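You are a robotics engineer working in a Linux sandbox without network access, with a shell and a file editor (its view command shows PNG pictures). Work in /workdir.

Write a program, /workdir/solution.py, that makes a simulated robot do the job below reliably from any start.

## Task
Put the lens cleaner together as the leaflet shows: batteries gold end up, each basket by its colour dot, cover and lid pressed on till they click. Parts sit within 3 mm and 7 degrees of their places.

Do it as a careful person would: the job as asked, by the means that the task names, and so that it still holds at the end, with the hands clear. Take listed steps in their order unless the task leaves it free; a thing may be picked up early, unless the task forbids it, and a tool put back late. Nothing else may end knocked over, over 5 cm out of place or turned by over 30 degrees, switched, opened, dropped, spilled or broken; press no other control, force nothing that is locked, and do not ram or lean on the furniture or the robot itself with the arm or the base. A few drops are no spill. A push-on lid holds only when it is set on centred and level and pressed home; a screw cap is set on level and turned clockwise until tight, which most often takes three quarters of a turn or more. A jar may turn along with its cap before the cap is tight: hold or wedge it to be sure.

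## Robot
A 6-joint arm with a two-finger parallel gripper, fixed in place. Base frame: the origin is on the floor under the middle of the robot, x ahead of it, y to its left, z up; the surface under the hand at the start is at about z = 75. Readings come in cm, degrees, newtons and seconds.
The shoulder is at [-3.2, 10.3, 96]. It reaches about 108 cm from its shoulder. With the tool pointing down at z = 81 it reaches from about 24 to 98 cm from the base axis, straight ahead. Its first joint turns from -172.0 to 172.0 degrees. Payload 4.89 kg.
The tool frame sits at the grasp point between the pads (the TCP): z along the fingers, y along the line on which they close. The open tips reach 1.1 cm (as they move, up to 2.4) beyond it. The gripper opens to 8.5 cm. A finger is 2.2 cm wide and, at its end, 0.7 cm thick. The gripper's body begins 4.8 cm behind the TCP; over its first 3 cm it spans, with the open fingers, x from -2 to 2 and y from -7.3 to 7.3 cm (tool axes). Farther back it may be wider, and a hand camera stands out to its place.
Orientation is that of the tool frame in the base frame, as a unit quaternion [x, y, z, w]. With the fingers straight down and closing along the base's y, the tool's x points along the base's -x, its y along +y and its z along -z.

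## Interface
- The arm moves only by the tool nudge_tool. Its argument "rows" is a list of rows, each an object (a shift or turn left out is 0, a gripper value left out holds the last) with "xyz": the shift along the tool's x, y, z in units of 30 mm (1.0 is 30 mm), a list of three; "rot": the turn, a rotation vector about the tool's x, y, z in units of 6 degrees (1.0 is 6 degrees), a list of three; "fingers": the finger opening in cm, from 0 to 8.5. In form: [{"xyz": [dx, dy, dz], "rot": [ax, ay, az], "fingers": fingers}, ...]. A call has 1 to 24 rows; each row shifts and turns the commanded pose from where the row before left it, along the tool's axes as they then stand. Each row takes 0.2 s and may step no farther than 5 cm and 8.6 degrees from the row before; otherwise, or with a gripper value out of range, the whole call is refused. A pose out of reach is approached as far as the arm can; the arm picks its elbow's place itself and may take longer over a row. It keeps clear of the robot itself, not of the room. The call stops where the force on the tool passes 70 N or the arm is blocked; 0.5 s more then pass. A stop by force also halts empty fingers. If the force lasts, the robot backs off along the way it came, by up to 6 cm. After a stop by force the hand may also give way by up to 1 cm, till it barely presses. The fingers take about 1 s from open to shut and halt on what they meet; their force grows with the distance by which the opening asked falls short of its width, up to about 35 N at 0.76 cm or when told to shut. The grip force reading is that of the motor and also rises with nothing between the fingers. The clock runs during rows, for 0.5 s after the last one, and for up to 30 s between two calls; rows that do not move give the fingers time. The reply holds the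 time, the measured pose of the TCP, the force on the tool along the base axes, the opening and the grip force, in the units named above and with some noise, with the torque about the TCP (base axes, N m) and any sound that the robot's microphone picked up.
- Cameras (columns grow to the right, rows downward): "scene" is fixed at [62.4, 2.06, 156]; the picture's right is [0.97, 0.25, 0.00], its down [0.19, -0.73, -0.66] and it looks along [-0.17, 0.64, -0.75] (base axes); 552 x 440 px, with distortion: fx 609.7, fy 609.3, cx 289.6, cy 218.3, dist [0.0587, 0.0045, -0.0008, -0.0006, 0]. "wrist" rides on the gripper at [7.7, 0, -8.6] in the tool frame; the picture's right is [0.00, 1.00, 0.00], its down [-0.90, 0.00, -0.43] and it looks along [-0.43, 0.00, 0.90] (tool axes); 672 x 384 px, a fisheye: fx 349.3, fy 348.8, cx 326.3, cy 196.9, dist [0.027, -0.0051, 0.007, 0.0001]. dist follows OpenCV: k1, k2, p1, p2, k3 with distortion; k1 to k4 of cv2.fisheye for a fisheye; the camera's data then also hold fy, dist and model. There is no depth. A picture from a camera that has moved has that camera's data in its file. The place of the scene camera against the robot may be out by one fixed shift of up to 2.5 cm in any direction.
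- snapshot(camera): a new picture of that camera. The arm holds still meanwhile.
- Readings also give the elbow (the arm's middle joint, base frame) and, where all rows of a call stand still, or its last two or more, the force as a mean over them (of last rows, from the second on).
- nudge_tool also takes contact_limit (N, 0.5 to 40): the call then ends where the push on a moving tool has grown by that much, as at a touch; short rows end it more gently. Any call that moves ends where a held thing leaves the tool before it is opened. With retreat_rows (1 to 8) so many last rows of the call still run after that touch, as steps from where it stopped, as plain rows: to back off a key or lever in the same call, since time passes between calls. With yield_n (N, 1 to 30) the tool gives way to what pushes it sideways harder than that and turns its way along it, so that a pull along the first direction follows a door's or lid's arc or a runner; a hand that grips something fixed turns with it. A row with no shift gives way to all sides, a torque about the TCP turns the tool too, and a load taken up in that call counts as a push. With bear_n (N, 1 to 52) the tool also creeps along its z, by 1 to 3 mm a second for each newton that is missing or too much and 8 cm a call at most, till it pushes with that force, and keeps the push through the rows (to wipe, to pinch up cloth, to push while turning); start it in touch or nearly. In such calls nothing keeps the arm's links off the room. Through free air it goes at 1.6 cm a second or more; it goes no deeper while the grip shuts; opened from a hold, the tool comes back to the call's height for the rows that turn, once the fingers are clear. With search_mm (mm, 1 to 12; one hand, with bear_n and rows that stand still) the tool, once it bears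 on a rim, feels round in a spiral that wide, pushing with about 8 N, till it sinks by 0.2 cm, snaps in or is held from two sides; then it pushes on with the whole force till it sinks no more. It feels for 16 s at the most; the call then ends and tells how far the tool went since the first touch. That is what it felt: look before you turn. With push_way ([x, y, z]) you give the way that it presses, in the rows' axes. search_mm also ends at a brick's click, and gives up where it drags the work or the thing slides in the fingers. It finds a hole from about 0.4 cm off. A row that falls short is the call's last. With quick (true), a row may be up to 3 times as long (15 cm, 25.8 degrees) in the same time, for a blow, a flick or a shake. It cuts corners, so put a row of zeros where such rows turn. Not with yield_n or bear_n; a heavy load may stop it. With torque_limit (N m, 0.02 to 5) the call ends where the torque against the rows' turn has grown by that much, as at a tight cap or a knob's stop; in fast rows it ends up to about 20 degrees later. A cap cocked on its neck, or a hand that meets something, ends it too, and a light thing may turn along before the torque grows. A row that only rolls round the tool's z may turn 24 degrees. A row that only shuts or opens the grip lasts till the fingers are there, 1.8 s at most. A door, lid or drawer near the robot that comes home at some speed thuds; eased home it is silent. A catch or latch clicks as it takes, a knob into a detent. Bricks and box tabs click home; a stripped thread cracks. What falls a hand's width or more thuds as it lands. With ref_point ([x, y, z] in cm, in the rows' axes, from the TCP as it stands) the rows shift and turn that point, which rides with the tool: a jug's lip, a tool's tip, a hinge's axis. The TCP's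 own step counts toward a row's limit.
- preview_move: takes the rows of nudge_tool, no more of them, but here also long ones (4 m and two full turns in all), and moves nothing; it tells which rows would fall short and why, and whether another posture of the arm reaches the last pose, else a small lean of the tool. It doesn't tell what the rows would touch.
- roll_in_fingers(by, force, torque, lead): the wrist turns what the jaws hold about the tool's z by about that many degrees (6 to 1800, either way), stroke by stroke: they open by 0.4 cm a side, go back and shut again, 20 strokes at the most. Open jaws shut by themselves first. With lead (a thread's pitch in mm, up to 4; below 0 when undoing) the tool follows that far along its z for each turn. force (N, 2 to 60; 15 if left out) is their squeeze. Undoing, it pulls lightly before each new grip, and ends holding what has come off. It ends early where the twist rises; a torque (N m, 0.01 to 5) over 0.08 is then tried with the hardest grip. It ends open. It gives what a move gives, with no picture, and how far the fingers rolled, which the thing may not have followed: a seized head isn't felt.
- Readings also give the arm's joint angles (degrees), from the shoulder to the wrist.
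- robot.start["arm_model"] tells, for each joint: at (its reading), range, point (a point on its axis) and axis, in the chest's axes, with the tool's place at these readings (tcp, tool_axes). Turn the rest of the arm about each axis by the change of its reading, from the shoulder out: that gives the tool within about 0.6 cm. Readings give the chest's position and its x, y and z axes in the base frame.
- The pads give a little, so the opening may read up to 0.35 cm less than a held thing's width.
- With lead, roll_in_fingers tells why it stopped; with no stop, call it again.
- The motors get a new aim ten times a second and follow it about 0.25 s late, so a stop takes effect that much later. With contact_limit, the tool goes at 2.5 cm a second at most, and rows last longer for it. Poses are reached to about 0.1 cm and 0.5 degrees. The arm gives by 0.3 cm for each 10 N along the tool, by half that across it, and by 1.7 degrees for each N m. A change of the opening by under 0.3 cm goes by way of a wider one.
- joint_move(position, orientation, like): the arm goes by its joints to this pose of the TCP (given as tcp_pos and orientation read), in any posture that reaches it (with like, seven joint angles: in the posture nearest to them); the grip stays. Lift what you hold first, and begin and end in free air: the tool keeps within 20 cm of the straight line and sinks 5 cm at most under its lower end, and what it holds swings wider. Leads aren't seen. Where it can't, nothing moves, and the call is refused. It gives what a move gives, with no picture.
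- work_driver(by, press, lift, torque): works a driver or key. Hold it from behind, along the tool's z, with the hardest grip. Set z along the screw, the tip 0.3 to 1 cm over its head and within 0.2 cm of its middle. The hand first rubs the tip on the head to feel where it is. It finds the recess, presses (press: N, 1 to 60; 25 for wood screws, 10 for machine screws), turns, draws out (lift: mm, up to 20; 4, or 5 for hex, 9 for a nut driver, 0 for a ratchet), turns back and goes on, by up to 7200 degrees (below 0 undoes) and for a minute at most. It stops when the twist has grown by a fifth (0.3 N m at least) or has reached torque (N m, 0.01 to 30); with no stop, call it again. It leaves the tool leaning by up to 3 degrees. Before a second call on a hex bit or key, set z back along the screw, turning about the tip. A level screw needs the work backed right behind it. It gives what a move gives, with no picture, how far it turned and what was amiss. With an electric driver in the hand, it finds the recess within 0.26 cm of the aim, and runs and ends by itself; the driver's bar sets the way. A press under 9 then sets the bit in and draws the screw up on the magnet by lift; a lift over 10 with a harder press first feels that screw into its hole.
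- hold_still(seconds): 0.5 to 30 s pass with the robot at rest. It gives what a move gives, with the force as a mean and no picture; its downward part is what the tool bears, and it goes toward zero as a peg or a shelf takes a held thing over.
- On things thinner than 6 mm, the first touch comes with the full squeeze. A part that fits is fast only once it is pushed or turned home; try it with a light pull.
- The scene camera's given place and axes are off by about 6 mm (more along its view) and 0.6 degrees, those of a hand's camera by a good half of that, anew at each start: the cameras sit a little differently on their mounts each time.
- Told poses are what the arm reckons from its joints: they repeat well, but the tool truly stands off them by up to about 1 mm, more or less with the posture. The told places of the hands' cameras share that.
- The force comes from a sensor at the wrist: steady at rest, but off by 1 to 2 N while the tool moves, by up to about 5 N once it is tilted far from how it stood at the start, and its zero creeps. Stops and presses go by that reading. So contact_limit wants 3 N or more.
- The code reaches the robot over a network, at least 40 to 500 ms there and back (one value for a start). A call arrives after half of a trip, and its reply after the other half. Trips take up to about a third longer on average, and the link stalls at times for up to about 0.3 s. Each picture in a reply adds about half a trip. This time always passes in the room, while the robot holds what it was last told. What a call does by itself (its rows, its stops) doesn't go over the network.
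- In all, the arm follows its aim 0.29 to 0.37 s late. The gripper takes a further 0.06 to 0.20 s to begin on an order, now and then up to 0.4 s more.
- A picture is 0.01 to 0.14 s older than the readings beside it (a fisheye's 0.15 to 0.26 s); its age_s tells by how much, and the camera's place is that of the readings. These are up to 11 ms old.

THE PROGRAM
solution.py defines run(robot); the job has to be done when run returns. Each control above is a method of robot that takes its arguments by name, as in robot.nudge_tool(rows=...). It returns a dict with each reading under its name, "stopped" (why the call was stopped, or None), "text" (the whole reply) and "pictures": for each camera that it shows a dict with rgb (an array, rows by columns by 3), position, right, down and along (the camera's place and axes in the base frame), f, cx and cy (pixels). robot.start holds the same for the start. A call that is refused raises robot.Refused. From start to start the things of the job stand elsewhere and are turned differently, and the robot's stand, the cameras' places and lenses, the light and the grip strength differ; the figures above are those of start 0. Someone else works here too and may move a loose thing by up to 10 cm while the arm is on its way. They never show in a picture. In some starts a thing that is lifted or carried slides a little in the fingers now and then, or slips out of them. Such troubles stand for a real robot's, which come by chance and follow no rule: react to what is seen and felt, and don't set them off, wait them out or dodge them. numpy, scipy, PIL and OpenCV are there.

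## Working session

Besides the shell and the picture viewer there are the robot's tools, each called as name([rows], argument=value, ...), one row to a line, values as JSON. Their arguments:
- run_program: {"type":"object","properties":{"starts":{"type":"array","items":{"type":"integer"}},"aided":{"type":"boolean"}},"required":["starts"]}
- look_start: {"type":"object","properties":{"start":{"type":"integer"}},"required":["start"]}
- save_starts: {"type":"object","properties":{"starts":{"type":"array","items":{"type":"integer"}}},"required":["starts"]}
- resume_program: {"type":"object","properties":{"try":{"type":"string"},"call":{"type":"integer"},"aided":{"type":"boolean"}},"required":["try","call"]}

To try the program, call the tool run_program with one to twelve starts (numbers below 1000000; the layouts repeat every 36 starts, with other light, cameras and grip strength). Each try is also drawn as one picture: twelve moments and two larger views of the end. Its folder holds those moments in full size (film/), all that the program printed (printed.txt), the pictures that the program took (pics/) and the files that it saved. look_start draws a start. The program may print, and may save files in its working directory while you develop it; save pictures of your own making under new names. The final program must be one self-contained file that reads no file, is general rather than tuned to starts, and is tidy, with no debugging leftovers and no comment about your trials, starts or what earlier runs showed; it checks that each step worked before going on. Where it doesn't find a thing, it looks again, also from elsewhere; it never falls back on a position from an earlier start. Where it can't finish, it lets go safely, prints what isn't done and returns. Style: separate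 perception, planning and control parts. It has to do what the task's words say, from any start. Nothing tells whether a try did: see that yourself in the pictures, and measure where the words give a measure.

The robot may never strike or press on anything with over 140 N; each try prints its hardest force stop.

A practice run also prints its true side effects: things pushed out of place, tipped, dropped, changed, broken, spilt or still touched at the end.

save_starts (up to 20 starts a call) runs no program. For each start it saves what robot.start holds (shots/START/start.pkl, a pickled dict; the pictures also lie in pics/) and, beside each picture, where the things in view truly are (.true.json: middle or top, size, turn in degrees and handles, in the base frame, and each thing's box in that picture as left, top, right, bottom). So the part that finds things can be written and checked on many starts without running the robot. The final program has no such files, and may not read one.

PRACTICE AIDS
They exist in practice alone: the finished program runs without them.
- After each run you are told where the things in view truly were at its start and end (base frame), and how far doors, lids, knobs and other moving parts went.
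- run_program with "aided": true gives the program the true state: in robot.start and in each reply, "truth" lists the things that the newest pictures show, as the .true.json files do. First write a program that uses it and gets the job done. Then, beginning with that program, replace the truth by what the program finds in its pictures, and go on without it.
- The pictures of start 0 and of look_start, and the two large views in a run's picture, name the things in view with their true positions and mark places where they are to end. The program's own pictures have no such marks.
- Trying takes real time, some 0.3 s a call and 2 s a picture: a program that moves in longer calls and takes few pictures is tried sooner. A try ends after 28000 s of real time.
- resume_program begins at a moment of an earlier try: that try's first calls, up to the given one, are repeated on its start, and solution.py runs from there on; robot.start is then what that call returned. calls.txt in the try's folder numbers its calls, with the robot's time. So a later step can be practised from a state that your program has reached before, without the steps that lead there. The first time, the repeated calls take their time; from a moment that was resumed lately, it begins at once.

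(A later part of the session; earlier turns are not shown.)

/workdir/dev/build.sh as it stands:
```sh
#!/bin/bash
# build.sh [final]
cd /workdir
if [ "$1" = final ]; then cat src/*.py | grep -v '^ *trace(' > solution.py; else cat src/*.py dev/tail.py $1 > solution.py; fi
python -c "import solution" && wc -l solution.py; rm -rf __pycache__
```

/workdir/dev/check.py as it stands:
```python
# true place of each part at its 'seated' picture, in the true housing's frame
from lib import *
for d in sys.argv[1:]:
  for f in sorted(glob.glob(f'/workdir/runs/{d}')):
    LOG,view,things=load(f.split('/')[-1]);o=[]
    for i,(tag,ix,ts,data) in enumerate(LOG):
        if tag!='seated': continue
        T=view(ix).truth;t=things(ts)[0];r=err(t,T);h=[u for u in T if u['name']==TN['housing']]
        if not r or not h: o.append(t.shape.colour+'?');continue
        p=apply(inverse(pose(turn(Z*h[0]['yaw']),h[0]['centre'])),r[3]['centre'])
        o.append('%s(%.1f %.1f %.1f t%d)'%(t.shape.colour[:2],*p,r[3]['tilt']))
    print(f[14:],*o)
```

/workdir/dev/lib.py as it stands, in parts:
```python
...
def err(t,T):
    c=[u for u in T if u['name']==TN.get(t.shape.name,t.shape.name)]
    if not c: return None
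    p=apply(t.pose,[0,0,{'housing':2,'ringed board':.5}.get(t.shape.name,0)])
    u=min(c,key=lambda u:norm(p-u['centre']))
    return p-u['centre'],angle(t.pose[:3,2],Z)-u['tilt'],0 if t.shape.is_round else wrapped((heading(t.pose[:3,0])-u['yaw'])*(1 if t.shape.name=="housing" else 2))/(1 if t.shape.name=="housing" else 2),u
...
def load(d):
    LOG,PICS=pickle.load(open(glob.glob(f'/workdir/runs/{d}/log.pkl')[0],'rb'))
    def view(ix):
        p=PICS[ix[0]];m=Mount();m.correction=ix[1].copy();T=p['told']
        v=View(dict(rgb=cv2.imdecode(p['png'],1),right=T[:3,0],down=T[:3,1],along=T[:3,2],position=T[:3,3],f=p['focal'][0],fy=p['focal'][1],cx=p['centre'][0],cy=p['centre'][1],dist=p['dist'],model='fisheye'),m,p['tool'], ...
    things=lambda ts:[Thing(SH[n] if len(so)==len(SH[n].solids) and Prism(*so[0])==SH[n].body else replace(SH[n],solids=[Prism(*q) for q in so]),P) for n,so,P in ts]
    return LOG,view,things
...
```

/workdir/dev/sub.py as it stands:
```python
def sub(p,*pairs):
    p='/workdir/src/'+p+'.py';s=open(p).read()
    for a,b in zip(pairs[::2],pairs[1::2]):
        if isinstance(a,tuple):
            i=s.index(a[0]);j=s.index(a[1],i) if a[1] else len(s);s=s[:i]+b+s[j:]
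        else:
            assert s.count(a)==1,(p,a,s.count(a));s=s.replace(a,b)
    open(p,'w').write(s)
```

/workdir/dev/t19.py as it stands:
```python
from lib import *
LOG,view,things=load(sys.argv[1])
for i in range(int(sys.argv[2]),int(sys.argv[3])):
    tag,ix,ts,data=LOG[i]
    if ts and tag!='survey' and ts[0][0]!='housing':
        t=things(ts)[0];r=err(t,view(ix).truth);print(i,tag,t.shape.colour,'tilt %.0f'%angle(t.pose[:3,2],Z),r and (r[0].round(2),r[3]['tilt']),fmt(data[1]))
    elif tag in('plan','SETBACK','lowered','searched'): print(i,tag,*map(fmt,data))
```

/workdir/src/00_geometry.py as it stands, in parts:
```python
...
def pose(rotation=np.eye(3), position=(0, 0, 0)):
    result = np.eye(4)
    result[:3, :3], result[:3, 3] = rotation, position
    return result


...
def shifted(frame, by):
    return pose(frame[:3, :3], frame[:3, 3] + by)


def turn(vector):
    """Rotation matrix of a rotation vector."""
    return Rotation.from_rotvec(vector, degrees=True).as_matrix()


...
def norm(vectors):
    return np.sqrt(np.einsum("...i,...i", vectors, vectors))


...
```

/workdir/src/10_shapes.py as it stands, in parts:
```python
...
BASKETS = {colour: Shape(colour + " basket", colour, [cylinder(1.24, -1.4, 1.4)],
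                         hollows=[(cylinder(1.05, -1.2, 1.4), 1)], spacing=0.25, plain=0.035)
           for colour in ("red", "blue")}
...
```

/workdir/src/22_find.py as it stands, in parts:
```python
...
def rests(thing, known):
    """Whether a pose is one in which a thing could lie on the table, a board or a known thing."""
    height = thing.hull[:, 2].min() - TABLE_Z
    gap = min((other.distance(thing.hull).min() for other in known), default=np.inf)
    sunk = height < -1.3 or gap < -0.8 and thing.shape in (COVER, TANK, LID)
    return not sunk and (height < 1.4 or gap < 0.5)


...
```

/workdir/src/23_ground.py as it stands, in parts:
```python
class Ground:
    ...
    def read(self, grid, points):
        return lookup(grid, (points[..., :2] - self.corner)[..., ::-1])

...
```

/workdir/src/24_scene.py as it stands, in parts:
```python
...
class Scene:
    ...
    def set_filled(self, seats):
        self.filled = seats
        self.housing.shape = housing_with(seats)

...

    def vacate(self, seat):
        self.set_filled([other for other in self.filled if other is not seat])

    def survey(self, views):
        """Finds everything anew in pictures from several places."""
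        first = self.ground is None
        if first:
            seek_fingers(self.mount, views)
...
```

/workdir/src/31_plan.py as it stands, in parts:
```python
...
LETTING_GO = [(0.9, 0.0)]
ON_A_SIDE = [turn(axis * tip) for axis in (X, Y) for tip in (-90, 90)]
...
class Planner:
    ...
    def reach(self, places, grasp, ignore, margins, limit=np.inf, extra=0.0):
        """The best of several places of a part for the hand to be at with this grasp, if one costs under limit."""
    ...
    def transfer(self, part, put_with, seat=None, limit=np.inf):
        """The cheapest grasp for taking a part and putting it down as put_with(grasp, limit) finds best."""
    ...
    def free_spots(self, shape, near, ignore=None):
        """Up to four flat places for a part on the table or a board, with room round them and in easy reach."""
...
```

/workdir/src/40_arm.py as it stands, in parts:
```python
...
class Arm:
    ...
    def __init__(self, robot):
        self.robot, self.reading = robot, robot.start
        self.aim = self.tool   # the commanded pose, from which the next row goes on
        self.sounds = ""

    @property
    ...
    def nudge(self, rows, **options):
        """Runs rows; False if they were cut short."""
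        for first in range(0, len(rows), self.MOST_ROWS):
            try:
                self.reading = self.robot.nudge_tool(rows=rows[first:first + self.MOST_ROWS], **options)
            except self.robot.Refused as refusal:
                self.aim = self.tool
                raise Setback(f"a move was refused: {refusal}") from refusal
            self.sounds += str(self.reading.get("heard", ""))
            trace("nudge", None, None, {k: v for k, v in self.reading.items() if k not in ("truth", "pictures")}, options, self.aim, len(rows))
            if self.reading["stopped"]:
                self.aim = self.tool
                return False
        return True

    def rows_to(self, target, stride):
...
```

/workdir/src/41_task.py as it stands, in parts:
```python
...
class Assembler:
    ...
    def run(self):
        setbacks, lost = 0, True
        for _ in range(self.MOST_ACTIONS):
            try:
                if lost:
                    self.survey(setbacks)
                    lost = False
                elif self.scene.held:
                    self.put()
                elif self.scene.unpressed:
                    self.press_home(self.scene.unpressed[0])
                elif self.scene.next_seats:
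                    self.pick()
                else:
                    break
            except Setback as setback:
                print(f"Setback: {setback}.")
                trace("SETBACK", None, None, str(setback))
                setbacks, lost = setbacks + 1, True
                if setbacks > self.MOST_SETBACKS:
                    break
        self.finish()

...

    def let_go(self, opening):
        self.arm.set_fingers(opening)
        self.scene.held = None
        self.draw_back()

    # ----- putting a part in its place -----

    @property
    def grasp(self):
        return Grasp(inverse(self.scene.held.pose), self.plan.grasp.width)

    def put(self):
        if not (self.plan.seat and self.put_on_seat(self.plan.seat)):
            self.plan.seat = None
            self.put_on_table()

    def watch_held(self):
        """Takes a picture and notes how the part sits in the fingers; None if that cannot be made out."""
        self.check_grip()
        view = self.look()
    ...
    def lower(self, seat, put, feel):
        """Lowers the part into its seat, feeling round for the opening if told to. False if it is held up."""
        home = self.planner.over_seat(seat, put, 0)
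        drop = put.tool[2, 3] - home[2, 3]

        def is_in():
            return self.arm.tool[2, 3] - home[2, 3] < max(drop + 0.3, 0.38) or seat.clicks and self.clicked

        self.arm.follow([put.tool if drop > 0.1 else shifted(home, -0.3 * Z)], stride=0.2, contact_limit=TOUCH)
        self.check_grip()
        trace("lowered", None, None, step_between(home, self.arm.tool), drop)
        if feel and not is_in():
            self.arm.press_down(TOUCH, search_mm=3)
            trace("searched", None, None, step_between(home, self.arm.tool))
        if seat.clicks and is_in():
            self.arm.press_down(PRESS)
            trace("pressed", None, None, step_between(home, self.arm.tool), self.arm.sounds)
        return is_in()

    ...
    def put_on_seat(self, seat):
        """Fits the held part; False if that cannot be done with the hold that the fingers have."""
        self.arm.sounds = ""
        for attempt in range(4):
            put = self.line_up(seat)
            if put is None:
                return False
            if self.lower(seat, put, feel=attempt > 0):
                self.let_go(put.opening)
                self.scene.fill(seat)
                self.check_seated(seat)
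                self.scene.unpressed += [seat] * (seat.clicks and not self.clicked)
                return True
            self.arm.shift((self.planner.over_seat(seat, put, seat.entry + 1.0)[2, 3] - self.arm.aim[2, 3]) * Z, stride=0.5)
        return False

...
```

run_program(starts=[37,40,43,46], aided=true)

```text
start 37: the program ran to its end; ended at 1286 s after 614 calls; force stops 0; side effects: none; picture: runs/015_start37/film.png
truly, at the start (base frame, cm): lens cleaner housing middle [75.1, 56.6, 77.0], turned -16.0 degrees; green battery middle [93.0, 53.8, 77.5], turned -86.0 degrees; green battery middle [74.4, 30.9, 77.5], turned 20.0 degrees; rinsing tank middle [55.8, 56.5, 77.0], turned 95.0 degrees; red lens basket middle [51.3, 65.4, 77.2], turned 84.0 degrees; blue lens basket middle [59.7, 67.3, 77.2], turned -132.0 degrees; battery cover middle [83.3, 45.9, 77.4], turned -10.0 degrees; tank lid middle [68.9, 68.4, 76.6], turned -74.0 degrees
truly, at the end (base frame, cm): lens cleaner housing middle [75.0, 56.6, 77.0], turned -16.0 degrees; rinsing tank middle [73.0, 57.2, 78.2], turned -16.0 degrees; red lens basket middle [61.3, 50.7, 76.4], turned 72.0 degrees; blue lens basket middle [59.7, 67.3, 77.2], turned -132.0 degrees; battery cover middle [78.7, 55.5, 79.4], turned -16.0 degrees; tank lid middle [68.9, 68.4, 76.6], turned -74.0 degrees; first lens cleaner parts board middle [60.2, 65.1, 75.4], turned -46.0 degrees; second lens cleaner parts board middle [82.6, 42.6, 75.9], turned -45.0 degrees; funnel middle [58.0, 83.4, 78.1], turned -5.0 degrees; lens cleaner leaflet middle [80.5, 80.2, 88.3], turned -45.0 degrees
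truly, parts that move: pump head slides from 0 (shut) to 13 (open) mm: -0 at the start, -0 to -0 on the way, -0 at the end; blue flip lid turns from 0 (shut) to 150 (open) degrees: -0 at the start, -0 to -0 on the way, -0 at the end; blue flip lid turns from 0 (shut) to 150 (open) degrees: -0 at the start, -0 to -0 on the way, -0 at the end; blue flip lid turns from 0 (shut) to 150 (open) degrees: -0 at the start, -0 to -0 on the way, -0 at the end
Setback: the rinsing tank slipped out of the fingers.
Setback: the housing is not where it was.
Not done: red basket, blue basket, tank lid.

start 40: the program ran to its end; ended at 1065 s after 543 calls; force stops 0; side effects: none; picture: runs/015_start40/film.png
truly, at the start (base frame, cm): lens cleaner housing middle [64.7, 53.8, 77.0], turned -72.0 degrees; green battery middle [58.4, 32.0, 77.5], turned -11.0 degrees; green battery middle [57.2, 42.8, 77.5], turned 10.0 degrees; rinsing tank middle [49.3, 39.4, 76.2], turned -139.0 degrees; red lens basket middle [37.4, 64.0, 76.4], turned -82.0 degrees; blue lens basket middle [50.9, 48.4, 76.2], turned -132.0 degrees; battery cover middle [73.7, 44.4, 77.4], turned 15.0 degrees; tank lid middle [55.2, 63.3, 76.6], turned -130.0 degrees; pump head middle [92.0, 36.4, 99.8], slid to -0.0 (shut 0.0, open 1.3); screw pump middle [92.2, 36.2, 86.5], turned -38.0 degrees; second lens cleaner parts board middle [72.2, 38.1, 75.9], turned -52.0 degrees
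truly, at the end (base frame, cm): lens cleaner housing middle [65.0, 53.8, 77.0], turned -70.0 degrees; rinsing tank middle [64.3, 55.8, 78.2], turned -70.0 degrees; red lens basket middle [57.7, 46.7, 76.4], turned -99.0 degrees; blue lens basket middle [50.9, 48.4, 76.2], turned -132.0 degrees; battery cover middle [66.3, 50.3, 79.5], turned 110.0 degrees; tank lid middle [55.2, 63.3, 76.6], turned -130.0 degrees; first lens cleaner parts board middle [49.6, 61.4, 75.4], turned -45.0 degrees; second lens cleaner parts board middle [72.2, 38.1, 75.9], turned -52.0 degrees; pump head middle [92.0, 36.4, 99.8], slid to -0.0 (shut 0.0, open 1.3); screw pump middle [92.2, 36.2, 86.5], turned -38.0 degrees; lens cleaner leaflet middle [73.5, 78.0, 88.3], turned -43.0 degrees; funnel middle [47.4, 79.9, 78.1], turned -5.0 degrees; lens solution bottle middle [92.2, 36.2, 85.6], turned -38.0 degrees; blue flip lid middle [94.3, 58.3, 83.7], turned to -0.0 degrees (shut 0.0, open 150.0)
truly, parts that move: pump head slides from 0 (shut) to 13 (open) mm: -0 at the start, -0 to -0 on the way, -0 at the end; blue flip lid turns from 0 (shut) to 150 (open) degrees: -0 at the start, -0 to -0 on the way, -0 at the end; blue flip lid turns from 0 (shut) to 150 (open) degrees: -0 at the start, -0 to -0 on the way, -0 at the end; blue flip lid turns from 0 (shut) to 150 (open) degrees: -0 at the start, -0 to -0 on the way, -0 at the end; middle desk drawer slides from 0 (shut) to 390 (open) mm: 0 at the start, 0 to 0 on the way, 0 at the end
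Setback: the housing is not where it was.
Not done: red basket, blue basket, tank lid.

start 43: the program ran to its end; ended at 1243 s after 606 calls; force stops 0; side effects: none; picture: runs/015_start43/film.png
truly, at the start (base frame, cm): lens cleaner housing middle [62.7, 65.5, 77.0], turned -171.0 degrees; green battery middle [77.6, 50.7, 78.3], turned -16.0 degrees; green battery middle [56.2, 57.0, 77.5], turned -163.0 degrees; rinsing tank middle [48.6, 76.9, 77.0], turned -125.0 degrees; red lens basket middle [38.3, 65.4, 76.4], turned -128.0 degrees; blue lens basket middle [46.5, 84.3, 76.7], turned -20.0 degrees; battery cover middle [71.6, 57.5, 77.4], turned 65.0 degrees; tank lid middle [58.4, 76.0, 76.6], turned -128.0 degrees
truly, at the end (base frame, cm): lens cleaner housing middle [67.3, 60.4, 77.0], turned -126.0 degrees; rinsing tank middle [68.6, 62.1, 78.2], turned 54.0 degrees; red lens basket middle [39.7, 66.1, 76.4], turned -123.0 degrees; blue lens basket middle [46.5, 84.3, 76.7], turned -20.0 degrees; battery cover middle [65.1, 57.3, 79.5], turned 54.0 degrees; tank lid middle [58.4, 76.0, 76.6], turned -128.0 degrees; first lens cleaner parts board middle [49.6, 75.5, 75.4], turned -45.0 degrees; funnel middle [47.4, 94.0, 78.1], turned -5.0 degrees; second lens cleaner parts board middle [72.0, 49.1, 75.9], turned -31.0 degrees
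truly, parts that move: pump head slides from 0 (shut) to 13 (open) mm: -0 at the start, -0 to -0 on the way, -0 at the end; blue flip lid turns from 0 (shut) to 150 (open) degrees: -0 at the start, -0 to -0 on the way, -0 at the end; blue flip lid turns from 0 (shut) to 150 (open) degrees: -0 at the start, -0 to -0 on the way, -0 at the end; blue flip lid turns from 0 (shut) to 150 (open) degrees: -0 at the start, -0 to -0 on the way, -0 at the end; top desk drawer slides from 0 (shut) to 390 (open) mm: 0 at the start, 0 to 0 on the way, 0 at the end; pink flip lid turns from 0 (shut) to 150 (open) degrees: -0 at the start, -0 to -0 on the way, -0 at the end; middle desk drawer slides from 0 (shut) to 390 (open) mm: 0 at the start, 0 to 0 on the way, 0 at the end
Setback: the housing is not where it was.
Setback: the rinsing tank slipped out of the fingers.
Setback: the red basket slipped out of the fingers.
Not done: red basket, blue basket, tank lid.

start 46: the program ran to its end; ended at 1076 s after 560 calls; force stops 0; side effects: none; picture: runs/015_start46/film.png
truly, at the start (base frame, cm): lens cleaner housing middle [45.3, 54.0, 77.0], turned -158.0 degrees; green battery middle [62.3, 52.5, 78.3], turned -122.0 degrees; green battery middle [49.6, 43.0, 75.7], turned 137.0 degrees; rinsing tank middle [47.9, 72.6, 77.0], turned 97.0 degrees; red lens basket middle [31.9, 76.5, 76.4], turned -53.0 degrees; blue lens basket middle [36.3, 63.3, 77.2], turned -115.0 degrees; battery cover middle [59.6, 55.7, 77.4], turned 132.0 degrees; tank lid middle [42.1, 80.3, 76.6], turned -28.0 degrees; second lens cleaner parts board middle [60.7, 49.6, 75.9], turned -46.0 degrees; pump head middle [81.4, 47.0, 99.8], slid to -0.0 (shut 0.0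, open 1.3); screw pump middle [81.6, 46.8, 86.5], turned -38.0 degrees; lens solution bottle middle [81.6, 46.8, 85.6], turned -38.0 degrees
truly, at the end (base frame, cm): lens cleaner housing middle [45.3, 54.0, 77.0], turned -158.0 degrees; rinsing tank middle [47.3, 54.8, 78.2], turned -158.0 degrees; red lens basket middle [49.8, 66.4, 76.4], turned 105.0 degrees; blue lens basket middle [36.3, 63.3, 77.2], turned -115.0 degrees; battery cover middle [41.8, 52.6, 79.4], turned -158.0 degrees; tank lid middle [42.1, 80.3, 76.6], turned -28.0 degrees; second lens cleaner parts board middle [60.7, 49.6, 75.9], turned -46.0 degrees; first lens cleaner parts board middle [38.8, 71.2, 75.4], turned -38.0 degrees; lens cleaner leaflet middle [60.2, 89.0, 88.3], turned -48.0 degrees; pump head middle [81.4, 47.0, 99.8], slid to -0.0 (shut 0.0, open 1.3); screw pump middle [81.6, 46.8, 86.5], turned -38.0 degrees; blue flip lid middle [83.6, 68.9, 83.7], turned to -0.0 degrees (shut 0.0, open 150.0); bottle cap middle [83.7, 68.9, 82.4], turned -35.0 degrees; lens solution bottle middle [81.6, 46.8, 85.6], turned -38.0 degrees; blue-capped travel bottle middle [83.7, 68.9, 79.0], turned -35.0 degrees; funnel middle [36.8, 90.5, 78.1], turned -5.0 degrees
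truly, parts that move: pump head slides from 0 (shut) to 13 (open) mm: -0 at the start, -0 to -0 on the way, -0 at the end; pink flip lid turns from 0 (shut) to 150 (open) degrees: -0 at the start, -0 to -0 on the way, -0 at the end; blue flip lid turns from 0 (shut) to 150 (open) degrees: -0 at the start, -0 to -0 on the way, -0 at the end; blue flip lid turns from 0 (shut) to 150 (open) degrees: -0 at the start, -0 to -0 on the way, -0 at the end; blue flip lid turns from 0 (shut) to 150 (open) degrees: -0 at the start, -0 to -0 on the way, -0 at the end
Setback: the housing is not where it was.
Setback: the rinsing tank slipped out of the fingers.
Not done: red basket, blue basket, tank lid.
```

```bash
cd /workdir && for s in 37 43; do python dev/log.py 015_start$s | grep -E "plan|SETBACK" | head -24; echo; done; cat dev/log.py
```

```text
19 plan  battery True 1.19 1.40 8.04 8.00
37 plan  battery True 2.88 1.40 35.08 34.71
55 plan  battery cover True 0.60 2.80 7.94 7.73
76 plan  rinsing tank True 0.93 3.60 0.07 0.26
81 SETBACK  the rinsing tank slipped out of the fingers
99 plan  rinsing tank True 0.93 3.60 0.04 0.00
107 SETBACK  the housing is not where it was
142 plan  red basket False 3.05 2.48 44.99 45.00
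158 plan  red basket False 3.03 2.48 44.88 45.00
172 plan  red basket False 3.04 2.48 44.95 45.00
188 plan  red basket False 3.04 2.48 44.90 45.00
204 plan  red basket False 3.02 2.48 44.86 45.00
220 plan  red basket False 3.05 2.48 44.93 45.00
236 plan  red basket False 3.06 2.48 44.90 45.00
252 plan  red basket False 3.07 2.48 44.91 45.00
270 plan  red basket False 3.05 2.48 44.89 45.00
286 plan  red basket False 3.06 2.48 44.93 45.00
302 plan  red basket False 3.03 2.48 44.86 45.00
318 plan  red basket False 3.03 2.48 44.90 45.00
334 plan  red basket False 3.06 2.48 44.88 45.00
350 plan  red basket False 3.05 2.48 44.90 45.00
366 plan  red basket False 3.05 2.48 44.88 45.00
382 plan  red basket False 3.03 2.48 44.90 45.00
398 plan  red basket False 3.03 2.48 44.89 45.00

19 plan  battery True 0.88 1.40 0.01 0.00
37 plan  battery True 1.25 1.40 0.09 0.21
55 plan  battery cover True 0.25 4.70 0.07 0.11
86 plan  rinsing tank True 0.68 3.60 0.02 0.12
94 SETBACK  the housing is not where it was
105 SETBACK  the rinsing tank slipped out of the fingers
123 plan  rinsing tank False 6.90 6.40 44.83 45.00
137 plan  rinsing tank True 0.66 3.60 0.03 0.00
155 plan  red basket False 3.01 2.48 44.97 45.00
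169 plan  red basket False 3.00 2.48 45.04 45.00
183 plan  red basket False 3.01 2.48 45.00 45.00
197 plan  red basket False 3.02 2.48 45.04 45.00
202 SETBACK  the red basket slipped out of the fingers
222 plan  red basket False 3.00 2.48 45.03 45.00
236 plan  red basket False 3.03 2.48 44.91 45.00
252 plan  red basket False 3.00 2.48 44.91 45.00
270 plan  red basket False 3.03 2.48 44.96 45.00
286 plan  red basket False 3.01 2.48 44.95 45.00
302 plan  red basket False 3.01 2.48 44.90 45.00
318 plan  red basket False 3.01 2.48 44.88 45.00
332 plan  red basket False 3.03 2.48 44.94 45.00
348 plan  red basket False 3.01 2.48 44.94 45.00
362 plan  red basket False 3.03 2.48 44.95 45.00
378 plan  red basket False 3.00 2.48 44.89 45.00

# log.py run [first last] [-n] [tags=a,b]
from lib import *
LOG,view,things=load(sys.argv[1]);nums=[int(a) for a in sys.argv[2:] if a.isdigit()] or [0,9999]
tags=[a[5:].split(',') for a in sys.argv if a.startswith('tags=')]
for i,(tag,ix,ts,data) in enumerate(LOG):
    if not nums[0]<=i<=nums[1] or (tags and not any(tag.startswith(t) for t in tags[0])): continue
    if tag=='look' and not tags: continue
    if tag=='nudge':
        r,o,aim,n=data
        extra={k:v for k,v in r.items() if k not in ('stopped','text','time_s','tcp_pos','orientation','force','ft_torque','gripper_width','gripper_force','joint angles','elbow','chest position','chest axes','mean force') and not k.startswith(('joints allow','stopped'))}
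        if '-n' in sys.argv or r['stopped'] or extra or 'bear_n' in o: print(i,' n',n,'t%.0f'%r['time_s'],fmt(np.array(r['tcp_pos'])),'F',r.get('mean force',r['force']),'w',r['gripper_width'],{k:v for k,v in o.items() if k!='push_way'} or '',(r['stopped'] or '').replace('stopped in','').replace('the force on the tool changed by as much as was asked','TOUCH').split('; the commanded')[0][:110],extra or '')
    else: print(i,tag,ts[0][0] if ts else '',*map(fmt,data))
```

```bash
cd /workdir && python dev/t19.py 015_start37 135 210; python dev/log.py 015_start43 86 125
```

```text
138 seated mint tilt 1 (array([ 0.03, -0.01, -0.11]), 0) (0.78, 0.8, 0.98, 123)
140 confirm red tilt 0 (array([ 0.07,  0.04, -0.  ]), 0) (0.69, 0.73, 0.94, 69)
142 plan red basket False 3.05 2.48 44.99 45.00
145 gripped red tilt 0 (array([ 0.12,  0.15, -0.01]), 1) (0.54, 0.6, 0.98, 39)
148 held1 red tilt 0 (array([ 0.15,  0.15, -0.06]), 1) [0.54 0.62 0.62]
154 confirm red tilt 0 (array([ 0.02, -0.06,  0.  ]), 0) (0.8, 0.84, 0.99, 80)
156 confirm red tilt 0 (array([-0.24, -0.15,  0.  ]), 0) (0.65, 0.69, 0.98, 68)
158 plan red basket False 3.03 2.48 44.88 45.00
161 gripped red tilt 0 (array([-0.07, -0.02,  0.  ]), 0) (0.52, 0.58, 0.98, 37)
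164 held2 red tilt 2 (array([-0.08, -0.  ,  0.11]), 1) [0.52 0.56 0.69]
170 confirm red tilt 0 (array([-0.18, -0.11, -0.  ]), 0) (0.67, 0.71, 0.98, 68)
172 plan red basket False 3.04 2.48 44.95 45.00
175 gripped red tilt 0 (array([-0.07,  0.  , -0.01]), 0) (0.5, 0.55, 0.98, 40)
178 held2 red tilt 5 (array([-0.02, -0.01,  0.11]), 0) [0.55 0.55 0.72]
184 confirm red tilt 0 (array([ 0.04, -0.03,  0.  ]), 0) (0.83, 0.87, 0.99, 80)
186 confirm red tilt 0 (array([-0.2 , -0.14, -0.  ]), 0) (0.65, 0.69, 0.98, 68)
188 plan red basket False 3.04 2.48 44.90 45.00
191 gripped red tilt 0 (array([-0.06,  0.03, -0.  ]), 0) (0.65, 0.72, 0.98, 40)
194 held0 red tilt 0 (array([-0.07,  0.01, -0.03]), 0) [0.61 0.61 0.62]
200 confirm red tilt 0 (array([0.04, 0.  , 0.  ]), 0) (0.82, 0.86, 0.99, 80)
202 confirm red tilt 0 (array([-0.28, -0.15,  0.  ]), 0) (0.65, 0.69, 0.98, 68)
204 plan red basket False 3.02 2.48 44.86 45.00
207 gripped red tilt 0 (array([ 0.01, -0.08, -0.  ]), 0) (0.6, 0.65, 0.98, 43)
86 plan  rinsing tank True 0.68 3.60 0.02 0.12
89 gripped rinsing tank [-0.01 -0.01 0.01 0.1 0.1 0.2] (0.68, 0.7, 0.96, 122)
92 held0 rinsing tank [0.00 -0.00 0.00 -0.0 -0.0 -0.0] [0.69 0.73 0.76]
93 confirm housing [-0.14 0.31 0.00 -0.1 0.1 4.5] (0.08, 0.14, 0.42, 123)
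94 SETBACK  the housing is not where it was
95  n 5 t139 [61.58 60.33 88.32] F [-0.31, 0.11, -0.57] w 3.6   {'heard': 'pop'}
104  n 10 t153 [51.68 62.18 105.01] F [0.3, -0.8, -0.2] w 2.59   row 7: the held thing left the tool {'heard': 'thud'}
105 SETBACK  the rinsing tank slipped out of the fingers
119 survey housing [] 2 [60.78 62.46]
121 confirm rinsing tank [0.13 0.06 -0.02 0.0 0.2 -0.9] (0.75, 0.77, 0.99, 144)
123 plan  rinsing tank False 6.90 6.40 44.83 45.00
```

```bash
cd /workdir && cat > /tmp/a.py <<'EOF'
exec(open('/workdir/dev/lib.py').read())
LOG,view,things=load('015_start37')
for i in range(138,200):
    tag,ix,ts,data=LOG[i]
    if ts and ts[0][0]=='red basket':
        t=things(ts)[0];r=err(t,view(ix).truth);print(i,tag,round(t.pose[2,2],2),r and r[3]['tilt'],t.position)
LOG,view,things=load('015_start43')
for i in range(60,110):
    tag,ix,ts,data=LOG[i]
    if ix:
        print(i,tag,[(u['name'][-8:],np.round(u['centre'],1).tolist(),u['yaw'],u['tilt']) for u in view(ix).truth if 'housing' in u['name'] or 'cover' in u['name']])
EOF
python /tmp/a.py;  python dev/log.py 015_start43 55 96 -n; grep -l "pop" runs/01*/calls.txt | head; for d in runs/01[0-5]_*; do python dev/log.py ${d#runs/} | grep -B2 "pop" | cut -c1-150 | sed "s/^/${d#runs/} /"; done | head -30
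```

```text
140 confirm 1.0 0 [51.368 65.442 77.197]
145 gripped 1.0 1 [51.419 65.447 77.192]
148 held1 1.0 1 [61.45  50.851 78.345]
154 confirm 1.0 0 [61.323 50.738 76.403]
156 confirm 1.0 0 [61.063 50.646 76.403]
161 gripped 1.0 0 [61.226 50.776 76.402]
164 held2 1.0 1 [61.418 50.797 78.405]
170 confirm 1.0 0 [61.324 50.687 76.4  ]
175 gripped 1.0 0 [61.531 50.801 76.395]
178 held2 1.0 0 [61.478 50.892 78.409]
184 confirm 1.0 0 [61.343 50.772 76.402]
186 confirm 1.0 0 [61.095 50.658 76.399]
191 gripped 1.0 0 [61.243 50.828 76.395]
194 held0 1.0 0 [61.435 50.808 78.373]
61 held0 [(' housing', [62.7, 65.5, 77.0], -171.0, 0), ('ry cover', [58.9, 65.0, 83.1], 9.0, 0)]
62 confirm [(' housing', [62.7, 65.5, 77.0], -171.0, 0), ('ry cover', [58.9, 65.0, 83.1], 9.0, 0)]
68 held0 [(' housing', [62.7, 65.5, 77.0], -171.0, 0), ('ry cover', [59.0, 64.9, 83.1], 9.0, 0)]
69 confirm [(' housing', [62.7, 65.5, 77.0], -171.0, 0), ('ry cover', [59.0, 64.9, 83.1], 9.0, 0)]
81 confirm [(' housing', [62.6, 65.5, 77.0], -171.0, 0), ('ry cover', [58.9, 64.9, 79.4], 9.0, 0)]
82 seated [(' housing', [62.6, 65.5, 77.0], -171.0, 0), ('ry cover', [58.9, 64.9, 79.4], 9.0, 0)]
84 confirm [(' housing', [62.6, 65.5, 77.0], -171.0, 0), ('ry cover', [58.9, 64.9, 79.4], 9.0, 0)]
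89 gripped [(' housing', [62.6, 65.5, 77.0], -171.0, 0), ('ry cover', [58.9, 64.9, 79.4], 9.0, 0)]
92 held0 [(' housing', [67.3, 60.5, 77.0], -127.0, 0), ('ry cover', [65.0, 57.5, 79.4], 51.0, 0)]
93 confirm [(' housing', [67.3, 60.5, 77.0], -127.0, 0), ('ry cover', [65.0, 57.5, 79.4], 51.0, 0)]
97 look [(' housing', [67.3, 60.4, 77.0], -126.0, 0), ('ry cover', [65.1, 57.3, 79.5], 54.0, 0)]
99 look [(' housing', [67.3, 60.4, 77.0], -126.0, 0), ('ry cover', [65.1, 57.3, 79.5], 54.0, 0)]
101 look [(' housing', [67.3, 60.4, 77.0], -126.0, 0), ('ry cover', [65.1, 57.3, 79.5], 54.0, 0)]
103 look [(' housing', [67.3, 60.4, 77.0], -126.0, 0), ('ry cover', [65.1, 57.3, 79.5], 54.0, 0)]
108 look [(' housing', [67.3, 60.4, 77.0], -126.0, 0), ('ry cover', [65.1, 57.3, 79.5], 54.0, 0)]
55 plan  battery cover True 0.25 4.70 0.07 0.11
56  n 11 t88 [71.65 57.65 79.83] F [-0.47, -0.19, 0.19] w 6.77 {'contact_limit': 6.0}  
57  n 3 t90 [71.65 57.65 79.85] F [-0.69, -0.29, 0.47] w 4.68   
58 gripped battery cover [0.02 0.01 0.00 -0.0 0.0 -0.1] (0.77, 0.83, 0.99, 53)
59  n 5 t92 [71.64 57.64 82.80] F [-0.46, -0.46, -0.45] w 4.68   
60  n 16 t96 [58.89 65.05 85.59] F [-0.06, 0.16, -0.01] w 4.68   
61 held0 battery cover [-0.00 -0.00 0.00 0.0 -0.0 0.0] [0.75 0.78 0.81]
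62 confirm housing [-0.01 0.03 -0.01 0.0 0.2 0.0] (0.86, 0.89, 0.99, 114)
63  n 3 t97 [58.94 65.08 84.95] F [0.03, -0.59, -0.23] w 4.68   
64  n 20 t100 [58.98 65.12 83.03] F [-0.3, 0.2, 0.7] w 4.68 {'contact_limit': 6.0}  row 14: TOUCH 
65 lowered  [0.02 0.03 1.22 0.0 0.2 0.2] 0.00
66  n 8 t103 [58.95 65.12 85.60] F [-0.55, -0.39, -0.38] w 4.68   
67  n 3 t104 [58.99 65.00 85.61] F [-0.32, -0.38, -0.45] w 4.68   
68 held0 battery cover [-0.00 -0.00 0.00 0.0 -0.0 0.0] [0.75 0.78 0.80]
69 confirm housing [0.01 0.02 -0.00 0.1 -0.0 0.1] (0.84, 0.87, 0.99, 117)
70  n 3 t106 [58.93 65.11 84.99] F [-0.02, 0.17, 0.02] w 4.68   
71  n 20 t109 [58.90 65.12 83.04] F [0.2, 0.2, 1.0] w 4.68 {'contact_limit': 6.0}  row 14: TOUCH 
72 lowered  [-0.06 0.03 1.23 0.1 -0.2 0.1] 0.00
73  n 7 t113 [58.90 64.98 81.88] F [-0.66, -0.14, 4.0] w 4.68 {'bear_n': 6.0, 'search_mm': 3}  row 7: it sank and bears again, or is held from two sides {'the tool went since the first touch': [-0.02, -0.13, -1.18], 'heard': 'snap'}
74  n 3 t114 [58.90 64.98 81.88] F [-0.42, -0.29, 0.07] w 4.68   
75 searched  [-0.06 -0.11 0.07 0.1 -0.0 0.1]
76  n 7 t116 [58.90 64.98 81.88] F [-3.14, -2.82, 14.33] w 4.68 {'bear_n': 16.0}  
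77  n 4 t118 [58.90 64.98 81.88] F [-1.74, -1.52, 7.87] w 4.68   
78 pressed  [-0.06 -0.11 0.07 0.2 -0.0 0.1] snap
79  n 3 t120 [58.90 64.98 81.88] F [-0.13, -0.06, 0.16] w 5.6   
80  n 6 t122 [58.91 65.00 85.95] F [0.01, 0.27, 0.11] w 5.6   
81 confirm housing [-0.07 -0.06 -0.01 0.0 0.0 0.0] (0.85, 0.86, 0.97, 225)
82 seated battery cover [-0.00 -0.00 -0.01 -0.1 -0.1 0.2] (0.86, 0.92, 0.99, 56)
83  n 9 t125 [48.57 77.02 84.10] F [-0.23, -0.48, 0.14] w 5.6   
84 confirm rinsing tank [0.04 -0.02 -0.01 -0.0 0.0 -0.0] (0.74, 0.76, 0.99, 139)
85  n 3 t128 [48.66 77.05 83.08] F [-0.04, -0.38, 0.36] w 5.6   
86 plan  rinsing tank True 0.68 3.60 0.02 0.12
87  n 11 t130 [48.65 77.01 79.53] F [-0.1, -0.14, 0.31] w 5.6 {'contact_limit': 6.0}  
88  n 3 t132 [48.64 77.02 79.54] F [-0.3, 0.03, 0.33] w 3.6   
89 gripped rinsing tank [-0.01 -0.01 0.01 0.1 0.1 0.2] (0.68, 0.7, 0.96, 122)
90  n 5 t134 [48.66 77.01 82.55] F [-0.32, -0.37, -0.4] w 3.6   
91  n 13 t138 [61.37 60.58 83.25] F [-6.71, 5.57, 12.18] w 3.6   
92 held0 rinsing tank [0.00 -0.00 0.00 -0.0 -0.0 -0.0] [0.69 0.73 0.76]
93 confirm housing [-0.14 0.31 0.00 -0.1 0.1 4.5] (0.08, 0.14, 0.42, 123)
94 SETBACK  the housing is not where it was
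95  n 5 t139 [61.58 60.33 88.32] F [-0.31, 0.11, -0.57] w 3.6   {'heard': 'pop'}
96  n 15 t143 [54.09 33.61 104.88] F [-0.89, -0.32, -0.5] w 3.6   
011_start9 64  n 7 t102 [56.56 41.21 81.95] F [-2.41, -2.1, 14.26] w 4.67 {'bear_n': 16.0}  
011_start9 66 pressed  [-0.07 0.01 0.14 0.1 -0.2 0.0] snap
011_start9 67  n 3 t105 [56.55 41.21 81.96] F [0.55, -0.46, -0.01] w 5.63   {'heard': 'pop'}
015_start40 83 confirm housing [-0.14 0.11 0.00 -0.0 -0.0 2.2] (0.11, 0.25, 0.32, 103)
015_start40 84 SETBACK  the housing is not where it was
015_start40 85  n 5 t146 [62.03 48.50 88.38] F [-0.49, -0.05, -0.36] w 3.6   {'heard': 'pop'}
015_start43 93 confirm housing [-0.14 0.31 0.00 -0.1 0.1 4.5] (0.08, 0.14, 0.42, 123)
015_start43 94 SETBACK  the housing is not where it was
015_start43 95  n 5 t139 [61.58 60.33 88.32] F [-0.31, 0.11, -0.57] w 3.6   {'heard': 'pop'}
```

```bash
cd /workdir && python dev/log.py 011_start9 55 90 -n | cut -c1-200; python dev/check.py '011_start9' '011_start8' '015_start40' '015_start43' '015_start46'; ls runs/011_start9; python dev/log.py 015_start40 76 88 -n | cut -c1-160
```

```text
55  n 3 t88 [82.67 47.04 79.12] F [0.72, -0.2, -0.2] w 4.67   
56 gripped battery cover [0.02 -0.01 0.00 0.0 -0.1 -0.2] (0.62, 0.66, 0.96, 58)
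57  n 5 t90 [82.67 47.07 82.13] F [0.32, -0.17, -0.9] w 4.67   
58  n 18 t94 [56.66 41.14 85.66] F [0.63, -0.36, -0.6] w 4.67   
59 held0 battery cover [-0.00 0.00 0.00 -0.0 -0.0 0.0] [0.63 0.68 0.74]
60 confirm housing [-0.04 0.03 -0.00 0.0 -0.1 -0.2] (0.82, 0.84, 0.97, 150)
61  n 3 t95 [56.65 41.24 85.05] F [0.9, -0.3, -0.66] w 4.67   
62  n 20 t100 [56.56 41.21 81.96] F [0.7, -0.3, 0.7] w 4.67 {'contact_limit': 6.0}  row 19: TOUCH {'heard': 'snap'}
63 lowered  [-0.07 0.01 0.15 0.2 -0.1 0.0] 0.00
64  n 7 t102 [56.56 41.21 81.95] F [-2.41, -2.1, 14.26] w 4.67 {'bear_n': 16.0}  
65  n 4 t103 [56.56 41.21 81.95] F [-0.83, -0.96, 7.1] w 4.67   
66 pressed  [-0.07 0.01 0.14 0.1 -0.2 0.0] snap
67  n 3 t105 [56.55 41.21 81.96] F [0.55, -0.46, -0.01] w 5.63   {'heard': 'pop'}
68  n 6 t107 [56.00 41.35 86.15] F [0.32, -0.44, -0.37] w 5.63   
69 confirm housing [0.05 0.00 -0.01 0.1 -0.0 -0.3] (0.8, 0.82, 0.97, 180)
70 seated battery cover [0.00 0.00 -0.01 0.0 0.3 0.2] (0.71, 0.75, 0.99, 60)
71  n 10 t112 [62.36 53.78 83.28] F [0.41, -0.4, -0.44] w 5.63   
72 confirm rinsing tank [0.07 0.04 -0.02 0.1 0.1 -0.4] (0.68, 0.69, 0.96, 139)
73  n 3 t114 [62.45 53.80 82.28] F [0.74, -0.37, -0.43] w 5.63   
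74 plan  rinsing tank True 1.08 3.60 0.13 0.09
75  n 11 t117 [62.46 53.73 78.75] F [0.4, -0.12, -0.36] w 5.63 {'contact_limit': 6.0}  
76  n 3 t119 [62.46 53.73 78.76] F [0.37, -0.04, -0.19] w 3.6   
77 gripped rinsing tank [-0.00 -0.01 0.00 -0.1 0.1 -0.0] (0.55, 0.57, 0.92, 122)
78  n 5 t121 [62.46 53.75 81.69] F [0.09, -0.62, -0.94] w 3.6   
79  n 13 t124 [51.12 42.82 82.50] F [0.72, -0.46, -0.95] w 3.6   
80 held1 rinsing tank [-0.00 0.01 0.10 0.0 -0.2 0.0] [0.51 0.71 0.75]
81 confirm housing [-0.02 0.02 0.00 0.0 -0.1 -0.0] (0.84, 0.87, 0.98, 108)
82  n 3 t126 [51.13 42.84 81.95] F [0.44, -0.51, -0.63] w 3.6   
83  n 10 t128 [51.13 42.80 80.78] F [0.34, -1.41, 4.32] w 3.6 {'contact_limit': 6.0}  
84 lowered  [-0.01 -0.00 -0.01 -0.0 0.0 -0.0] 0.00
85  n 3 t130 [51.12 42.80 80.79] F [0.42, -0.44, 0.13] w 4.55   
86  n 6 t132 [51.13 42.80 85.08] F [0.35, -0.5, -0.7] w 4.55   
87 confirm housing [0.01 -0.02 0.01 -0.2 0.1 0.0] (0.75, 0.77, 0.96, 191)
88 seated rinsing tank [0.00 0.00 0.01 -0.5 -0.1 -0.3] (0.7, 0.72, 0.99, 123)
89  n 12 t139 [41.69 46.98 83.34] F [0.53, -0.21, -0.36] w 4.55   
90 confirm red basket [-0.01 -0.02 -0.00 0.1 -0.1 -0.0] (0.82, 0.86, 0.99, 83)
011_start9 gr(3.9 1.0 1.1 t0) gr(3.9 -1.0 1.1 t0) sl(3.8 -0.1 2.4 t0) mi(-2.1 0.0 1.2 t0) re(-3.6 -0.0 1.8 t0) bl(-0.5 0.1 1.8 t0) te(-2.1 0.0 2.7 t0)
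011_start8 gr(3.8 0.9 1.1 t0) gr(3.8 -0.9 1.1 t0) sl(3.8 -0.1 2.4 t0) mi(-2.1 0.0 1.2 t0) re(-3.5 -0.2 1.8 t0) bl(-0.5 -0.1 1.8 t0) te(-2.1 -0.1 2.7 t0)
015_start40 gr(3.8 -0.9 1.1 t0) gr(3.9 1.0 1.1 t0) sl(3.8 0.0 2.4 t0) mi(-2.1 0.0 1.2 t0)
015_start43 gr(3.8 0.9 1.1 t0) gr(3.8 -1.0 1.1 t0) sl(3.7 0.0 2.4 t0) mi(-2.1 0.1 1.2 t0)
015_start46 gr(3.7 1.0 1.1 t0) gr(3.7 -1.0 1.1 t0) sl(3.8 -0.0 2.4 t0) mi(-2.2 0.0 1.2 t0)
calls.txt
film
film.png
log.pkl
pics
printed.txt
solution.py
76 plan  rinsing tank True 0.94 3.60 0.03 0.09
77  n 11 t135 [49.24 39.38 78.79] F [-0.13, 0.57, 0.33] w 5.56 {'contact_limit': 6.0}  
78  n 3 t137 [49.25 39.38 78.80] F [-0.14, 0.47, 0.52] w 3.6   
79 gripped rinsing tank [-0.04 -0.00 0.01 0.0 0.1 -0.2] (0.61, 0.63, 0.91, 119)
80  n 5 t139 [49.24 39.40 81.76] F [0.23, 0.14, -0.22] w 3.6   
81  n 19 t144 [61.89 48.37 83.15] F [-9.31, -5.99, 12.46] w 3.6   
82 held0 rinsing tank [-0.00 -0.00 0.00 -0.0 0.0 0.0] [0.63 0.67 0.71]
83 confirm housing [-0.14 0.11 0.00 -0.0 -0.0 2.2] (0.11, 0.25, 0.32, 103)
84 SETBACK  the housing is not where it was
85  n 5 t146 [62.03 48.50 88.38] F [-0.49, -0.05, -0.36] w 3.6   {'heard': 'pop'}
86  n 16 t150 [50.46 22.41 105.09] F [-0.52, 0.36, -0.48] w 3.6   
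88  n 8 t153 [43.34 33.00 104.97] F [0.06, 0.41, 0.02] w 3.6   
```

```bash
cd /workdir && cat > /tmp/a.py <<'EOF'
exec(open('/workdir/dev/lib.py').read())
import collections
C=collections.Counter();T={}
for f in sorted(glob.glob('runs/0*/log.pkl')):
    d=f.split('/')[1]
    if int(d[:3])<7: continue
    LOG=pickle.load(open(f,'rb'))[0]
    for i,l in enumerate(LOG):
        if l[0]=='nudge' and l[3][0].get('heard'):
            h=l[3][0]['heard'];C[h]+=1;T[h]=(d,i,l[3][0]['text'][-300:])
            if 'pop' in h: print(d,i,h)
print(C)
for k in T: print(k,T[k])
EOF
python /tmp/a.py; cat dev/check.py
```

```text
011_start9 67 pop
015_start40 85 pop
015_start43 95 pop
Counter({'snap': 100, 'thud': 3, 'pop': 3})
snap ('015_start46', 82, "bout the tool's z of: [240.0, -100.0]\nchest position: [-0.0, -0.02, 96.01]\nchest axes: [[1.0, 0.0, 0.0], [0.0, 1.0, 0.0], [0.0, 0.0, 1.0]]\nheard: snap\nstopped in row 20: the force on the tool changed by as much as was asked; the commanded pose now lies on the row's line, as far along as the tool got")
thud ('015_start43', 104, ", 19.12, 128.88]\njoints allow a turn about the tool's z of: [170.0, -170.0]\nchest position: [0.02, -0.02, 96.01]\nchest axes: [[1.0, -0.0004, -0.0004], [0.0004, 1.0, 0.0002], [0.0004, -0.0002, 1.0]]\nheard: thud\nstopped in row 7: the held thing left the tool; the commanded pose is now the measured one")
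pop ('015_start43', 95, "04, 0.0]\ngripper_width: 3.6\ngripper_force: 30.5\njoint angles: [38.0, 51.1, 0.0, 53.9, 105.0, 90.1, 4.0]\nelbow: [31.6, 20.9, 122.7]\njoints allow a turn about the tool's z of: [170.0, -180.0]\nchest position: [-0.02, 0.0, 96.01]\nchest axes: [[1.0, 0.0, 0.0], [0.0, 1.0, 0.0], [0.0, 0.0, 1.0]]\nheard: pop")
# true place of each part at its 'seated' picture, in the true housing's frame
from lib import *
for d in sys.argv[1:]:
  for f in sorted(glob.glob(f'/workdir/runs/{d}')):
    LOG,view,things=load(f.split('/')[-1]);o=[]
    for i,(tag,ix,ts,data) in enumerate(LOG):
        if tag!='seated': continue
        T=view(ix).truth;t=things(ts)[0];r=err(t,T);h=[u for u in T if u['name']==TN['housing']]
        if not r or not h: o.append(t.shape.colour+'?');continue
        p=apply(inverse(pose(turn(Z*h[0]['yaw']),h[0]['centre'])),r[3]['centre'])
        o.append('%s(%.1f %.1f %.1f t%d)'%(t.shape.colour[:2],*p,r[3]['tilt']))
    print(f[14:],*o)
```

```bash
cd /workdir && cat > /tmp/a.py <<'EOF'
exec(open('/workdir/dev/lib.py').read())
R=[]
for f in sorted(glob.glob('runs/01[0-5]*/log.pkl')):
    d=f.split('/')[1]
    LOG=pickle.load(open(f,'rb'))[0]
    for i,l in enumerate(LOG):
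        if l[0]=='pressed' and LOG[i+1][0]=='nudge':
            a,b,c=[LOG[k][3][0] for k in (i-2,i-1,i+1)]
            R.append([a['gripper_width'],a['force'][2],b['force'][2],c['force'][2],b['tcp_pos'][2]-a['tcp_pos'][2],c['tcp_pos'][2]-b['tcp_pos'][2],norm(np.subtract(c['tcp_pos'],b['tcp_pos'])[:2]),norm(np.array(b['force'][:2])),b['time_s']-a['time_s'],c['time_s']-b['time_s'],'pop' in str(c.get('heard'))])
            if R[-1][-1]: print(a['text'],'\n--\n',b['text'],'\n--\n',c['text'])
R=np.array(R);print(len(R));print(np.percentile(R,[0,10,50,90,100],axis=0));print(R[R[:,-1]>0])
EOF
python /tmp/a.py | grep -v -E "^(chest|joint|elbow|orient)"
```

```text
time_s: 101.9
tcp_pos: [56.56, 41.21, 81.95]
force: [-2.9, -2.1, 15.3]
mean force: [-2.41, -2.1, 14.26]
ft_torque: [-0.02, 0.09, -0.02]
gripper_width: 4.67
gripper_force: 20.2
--
 time_s: 103.3
tcp_pos: [56.56, 41.21, 81.95]
force: [-0.9, -0.8, 7.1]
mean force: [-0.83, -0.96, 7.1]
ft_torque: [0.01, -0.01, -0.02]
gripper_width: 4.67
gripper_force: 20.4
--
 time_s: 105.4
tcp_pos: [56.55, 41.21, 81.96]
force: [1.1, -0.6, 0.0]
mean force: [0.55, -0.46, -0.01]
ft_torque: [0.12, 0.15, 0.02]
gripper_width: 5.63
gripper_force: 0.0
heard: pop
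88
[[ 2.79  14.2    2.8   -2.5   -0.2   -1.38   0.     0.     1.4    1.8    0.   ]
 [ 2.8   14.84   5.07  -0.33   0.     0.     0.     0.652  1.5    1.9    0.   ]
 [ 4.08  15.9    6.5    0.1    0.     0.     0.005  1.614  1.6    2.1    0.   ]
 [ 4.68  17.2    8.2    0.7    0.01   0.01   0.014  2.86   1.9    2.4    0.   ]
 [ 4.73  28.5    9.4   28.5    0.02   0.14   0.092  6.466  2.     2.8    1.   ]]
[[ 4.67  15.3    7.1    0.     0.     0.01   0.01   1.204  1.4    2.1    1.   ]]
```

```bash
cd /workdir && cat > /tmp/e.py <<'EOF'
exec(open('dev/sub.py').read())
sub('40_arm',
'''        self.sounds = ""
''','''        self.clicked = self.popped = False   # whether a catch has been heard to take, or to let go
''',
'''            self.sounds += str(self.reading.get("heard", ""))
''','''            heard = str(self.reading.get("heard", ""))
            self.clicked |= "snap" in heard or "click" in heard
            self.popped |= "pop" in heard
''')
s=open('src/41_task.py').read()
s=s.replace('self.arm.sounds = ""','self.arm.clicked = False').replace(', self.arm.sounds)',', self.arm.clicked)')
open('src/41_task.py','w').write(s)
sub('41_task',
'''    @property
    def clicked(self):
        return "snap" in self.arm.sounds or "click" in self.arm.sounds

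''','',
'''        for _ in range(self.MOST_ACTIONS):
            try:
''','''        for _ in range(self.MOST_ACTIONS):
            if self.arm.popped:
                print("A catch has let go.")
                self.arm.popped = False
                self.scene.doubt_catches()
            try:
''')
s=open('src/41_task.py').read()
s=s.replace('self.clicked','self.arm.clicked')
open('src/41_task.py','w').write(s)
sub('24_scene','''    def vacate(self, seat):
        self.set_filled([other for other in self.filled if other is not seat])
''','''    def vacate(self, seat):
        self.set_filled([other for other in self.filled if other is not seat])
        self.unpressed = [other for other in self.unpressed if other is not seat]

    def doubt_catches(self):
        self.unpressed = [seat for seat in self.filled if seat.clicks or seat in self.unpressed]
''')
EOF
python /tmp/e.py; grep -n "sounds\|clicked" src/*.py
cat > dev/inj_flip.py <<'EOF'

# dev: stands the red basket upside down first, and pulls the cover and the lid out of their catches
Assembler.MOST_SETBACKS = 10; Assembler.MOST_ACTIONS = 45
_lower = Assembler.lower
def lower(self, seat, put, feel):
    ok = _lower(self, seat, put, feel)
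    done = self.__dict__.setdefault("pulled", [])
    if ok and seat.clicks and seat not in done:
        done.append(seat)
        for _ in range(14):
            self.arm.nudge(self.arm.rows_to(shifted(self.arm.aim, 0.1 * Z), 1) + [{}, {}])
            if self.arm.popped: break
    return ok
Assembler.lower = lower
_next, _table = Planner.next_transfer, Planner.reach_table
Planner.faces = None
def reach_table(self, shape, grasp, near):
    if not self.faces: return _table(self, shape, grasp, near)
    places, costs = self.rests(shape, self.faces, self.free_spots(shape, near))
    return self.reach(places, grasp, None, LETTING_GO, extra=costs)
def next_transfer(self, seats):
    state = self.__dict__.setdefault("flipped", [])
    self.faces = None
    for part in self.scene.loose:
        if part.shape is BASKETS["red"] and seats[0].shape is part.shape and not state:
            if part.pose[2, 2] < -0.9:
                state.append(1); part.pose = part.pose @ pose(turn(X * 180)); break
            faces = ON_A_SIDE if part.pose[2, 2] > 0.5 else [turn(X * 180)]
            places, costs = self.rests(part.shape, faces, self.free_spots(part.shape, part.position, part))
            t = self.transfer(part, partial(self.reach, places, ignore=part, margins=LETTING_GO), None, 100)
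            if t.part is not None:
                self.faces = faces
                return t
            state.append(0)
    return _next(self, seats)
Planner.next_transfer, Planner.reach_table = next_transfer, reach_table
EOF
dev/build.sh dev/inj_flip.py
```

```text
src/40_arm.py:17:        self.clicked = self.popped = False   # whether a catch has been heard to take, or to let go
src/40_arm.py:36:            self.clicked |= "snap" in heard or "click" in heard
src/41_task.py:196:            return self.arm.tool[2, 3] - home[2, 3] < max(drop + 0.3, 0.38) or seat.clicks and self.arm.clicked
src/41_task.py:206:            trace("pressed", None, None, step_between(home, self.arm.tool), self.arm.clicked)
src/41_task.py:211:        self.arm.clicked = False
src/41_task.py:220:                self.scene.unpressed += [seat] * (seat.clicks and not self.arm.clicked)
src/41_task.py:239:        self.arm.clicked = False
src/41_task.py:242:        home = self.arm.clicked or self.arm.tool[2, 3] - top.tool[2, 3] < (0.22 if seat.clicks else 0.4)
src/41_task.py:243:        trace("top", None, None, step_between(top.tool, self.arm.tool), self.arm.clicked)
2019 solution.py
```

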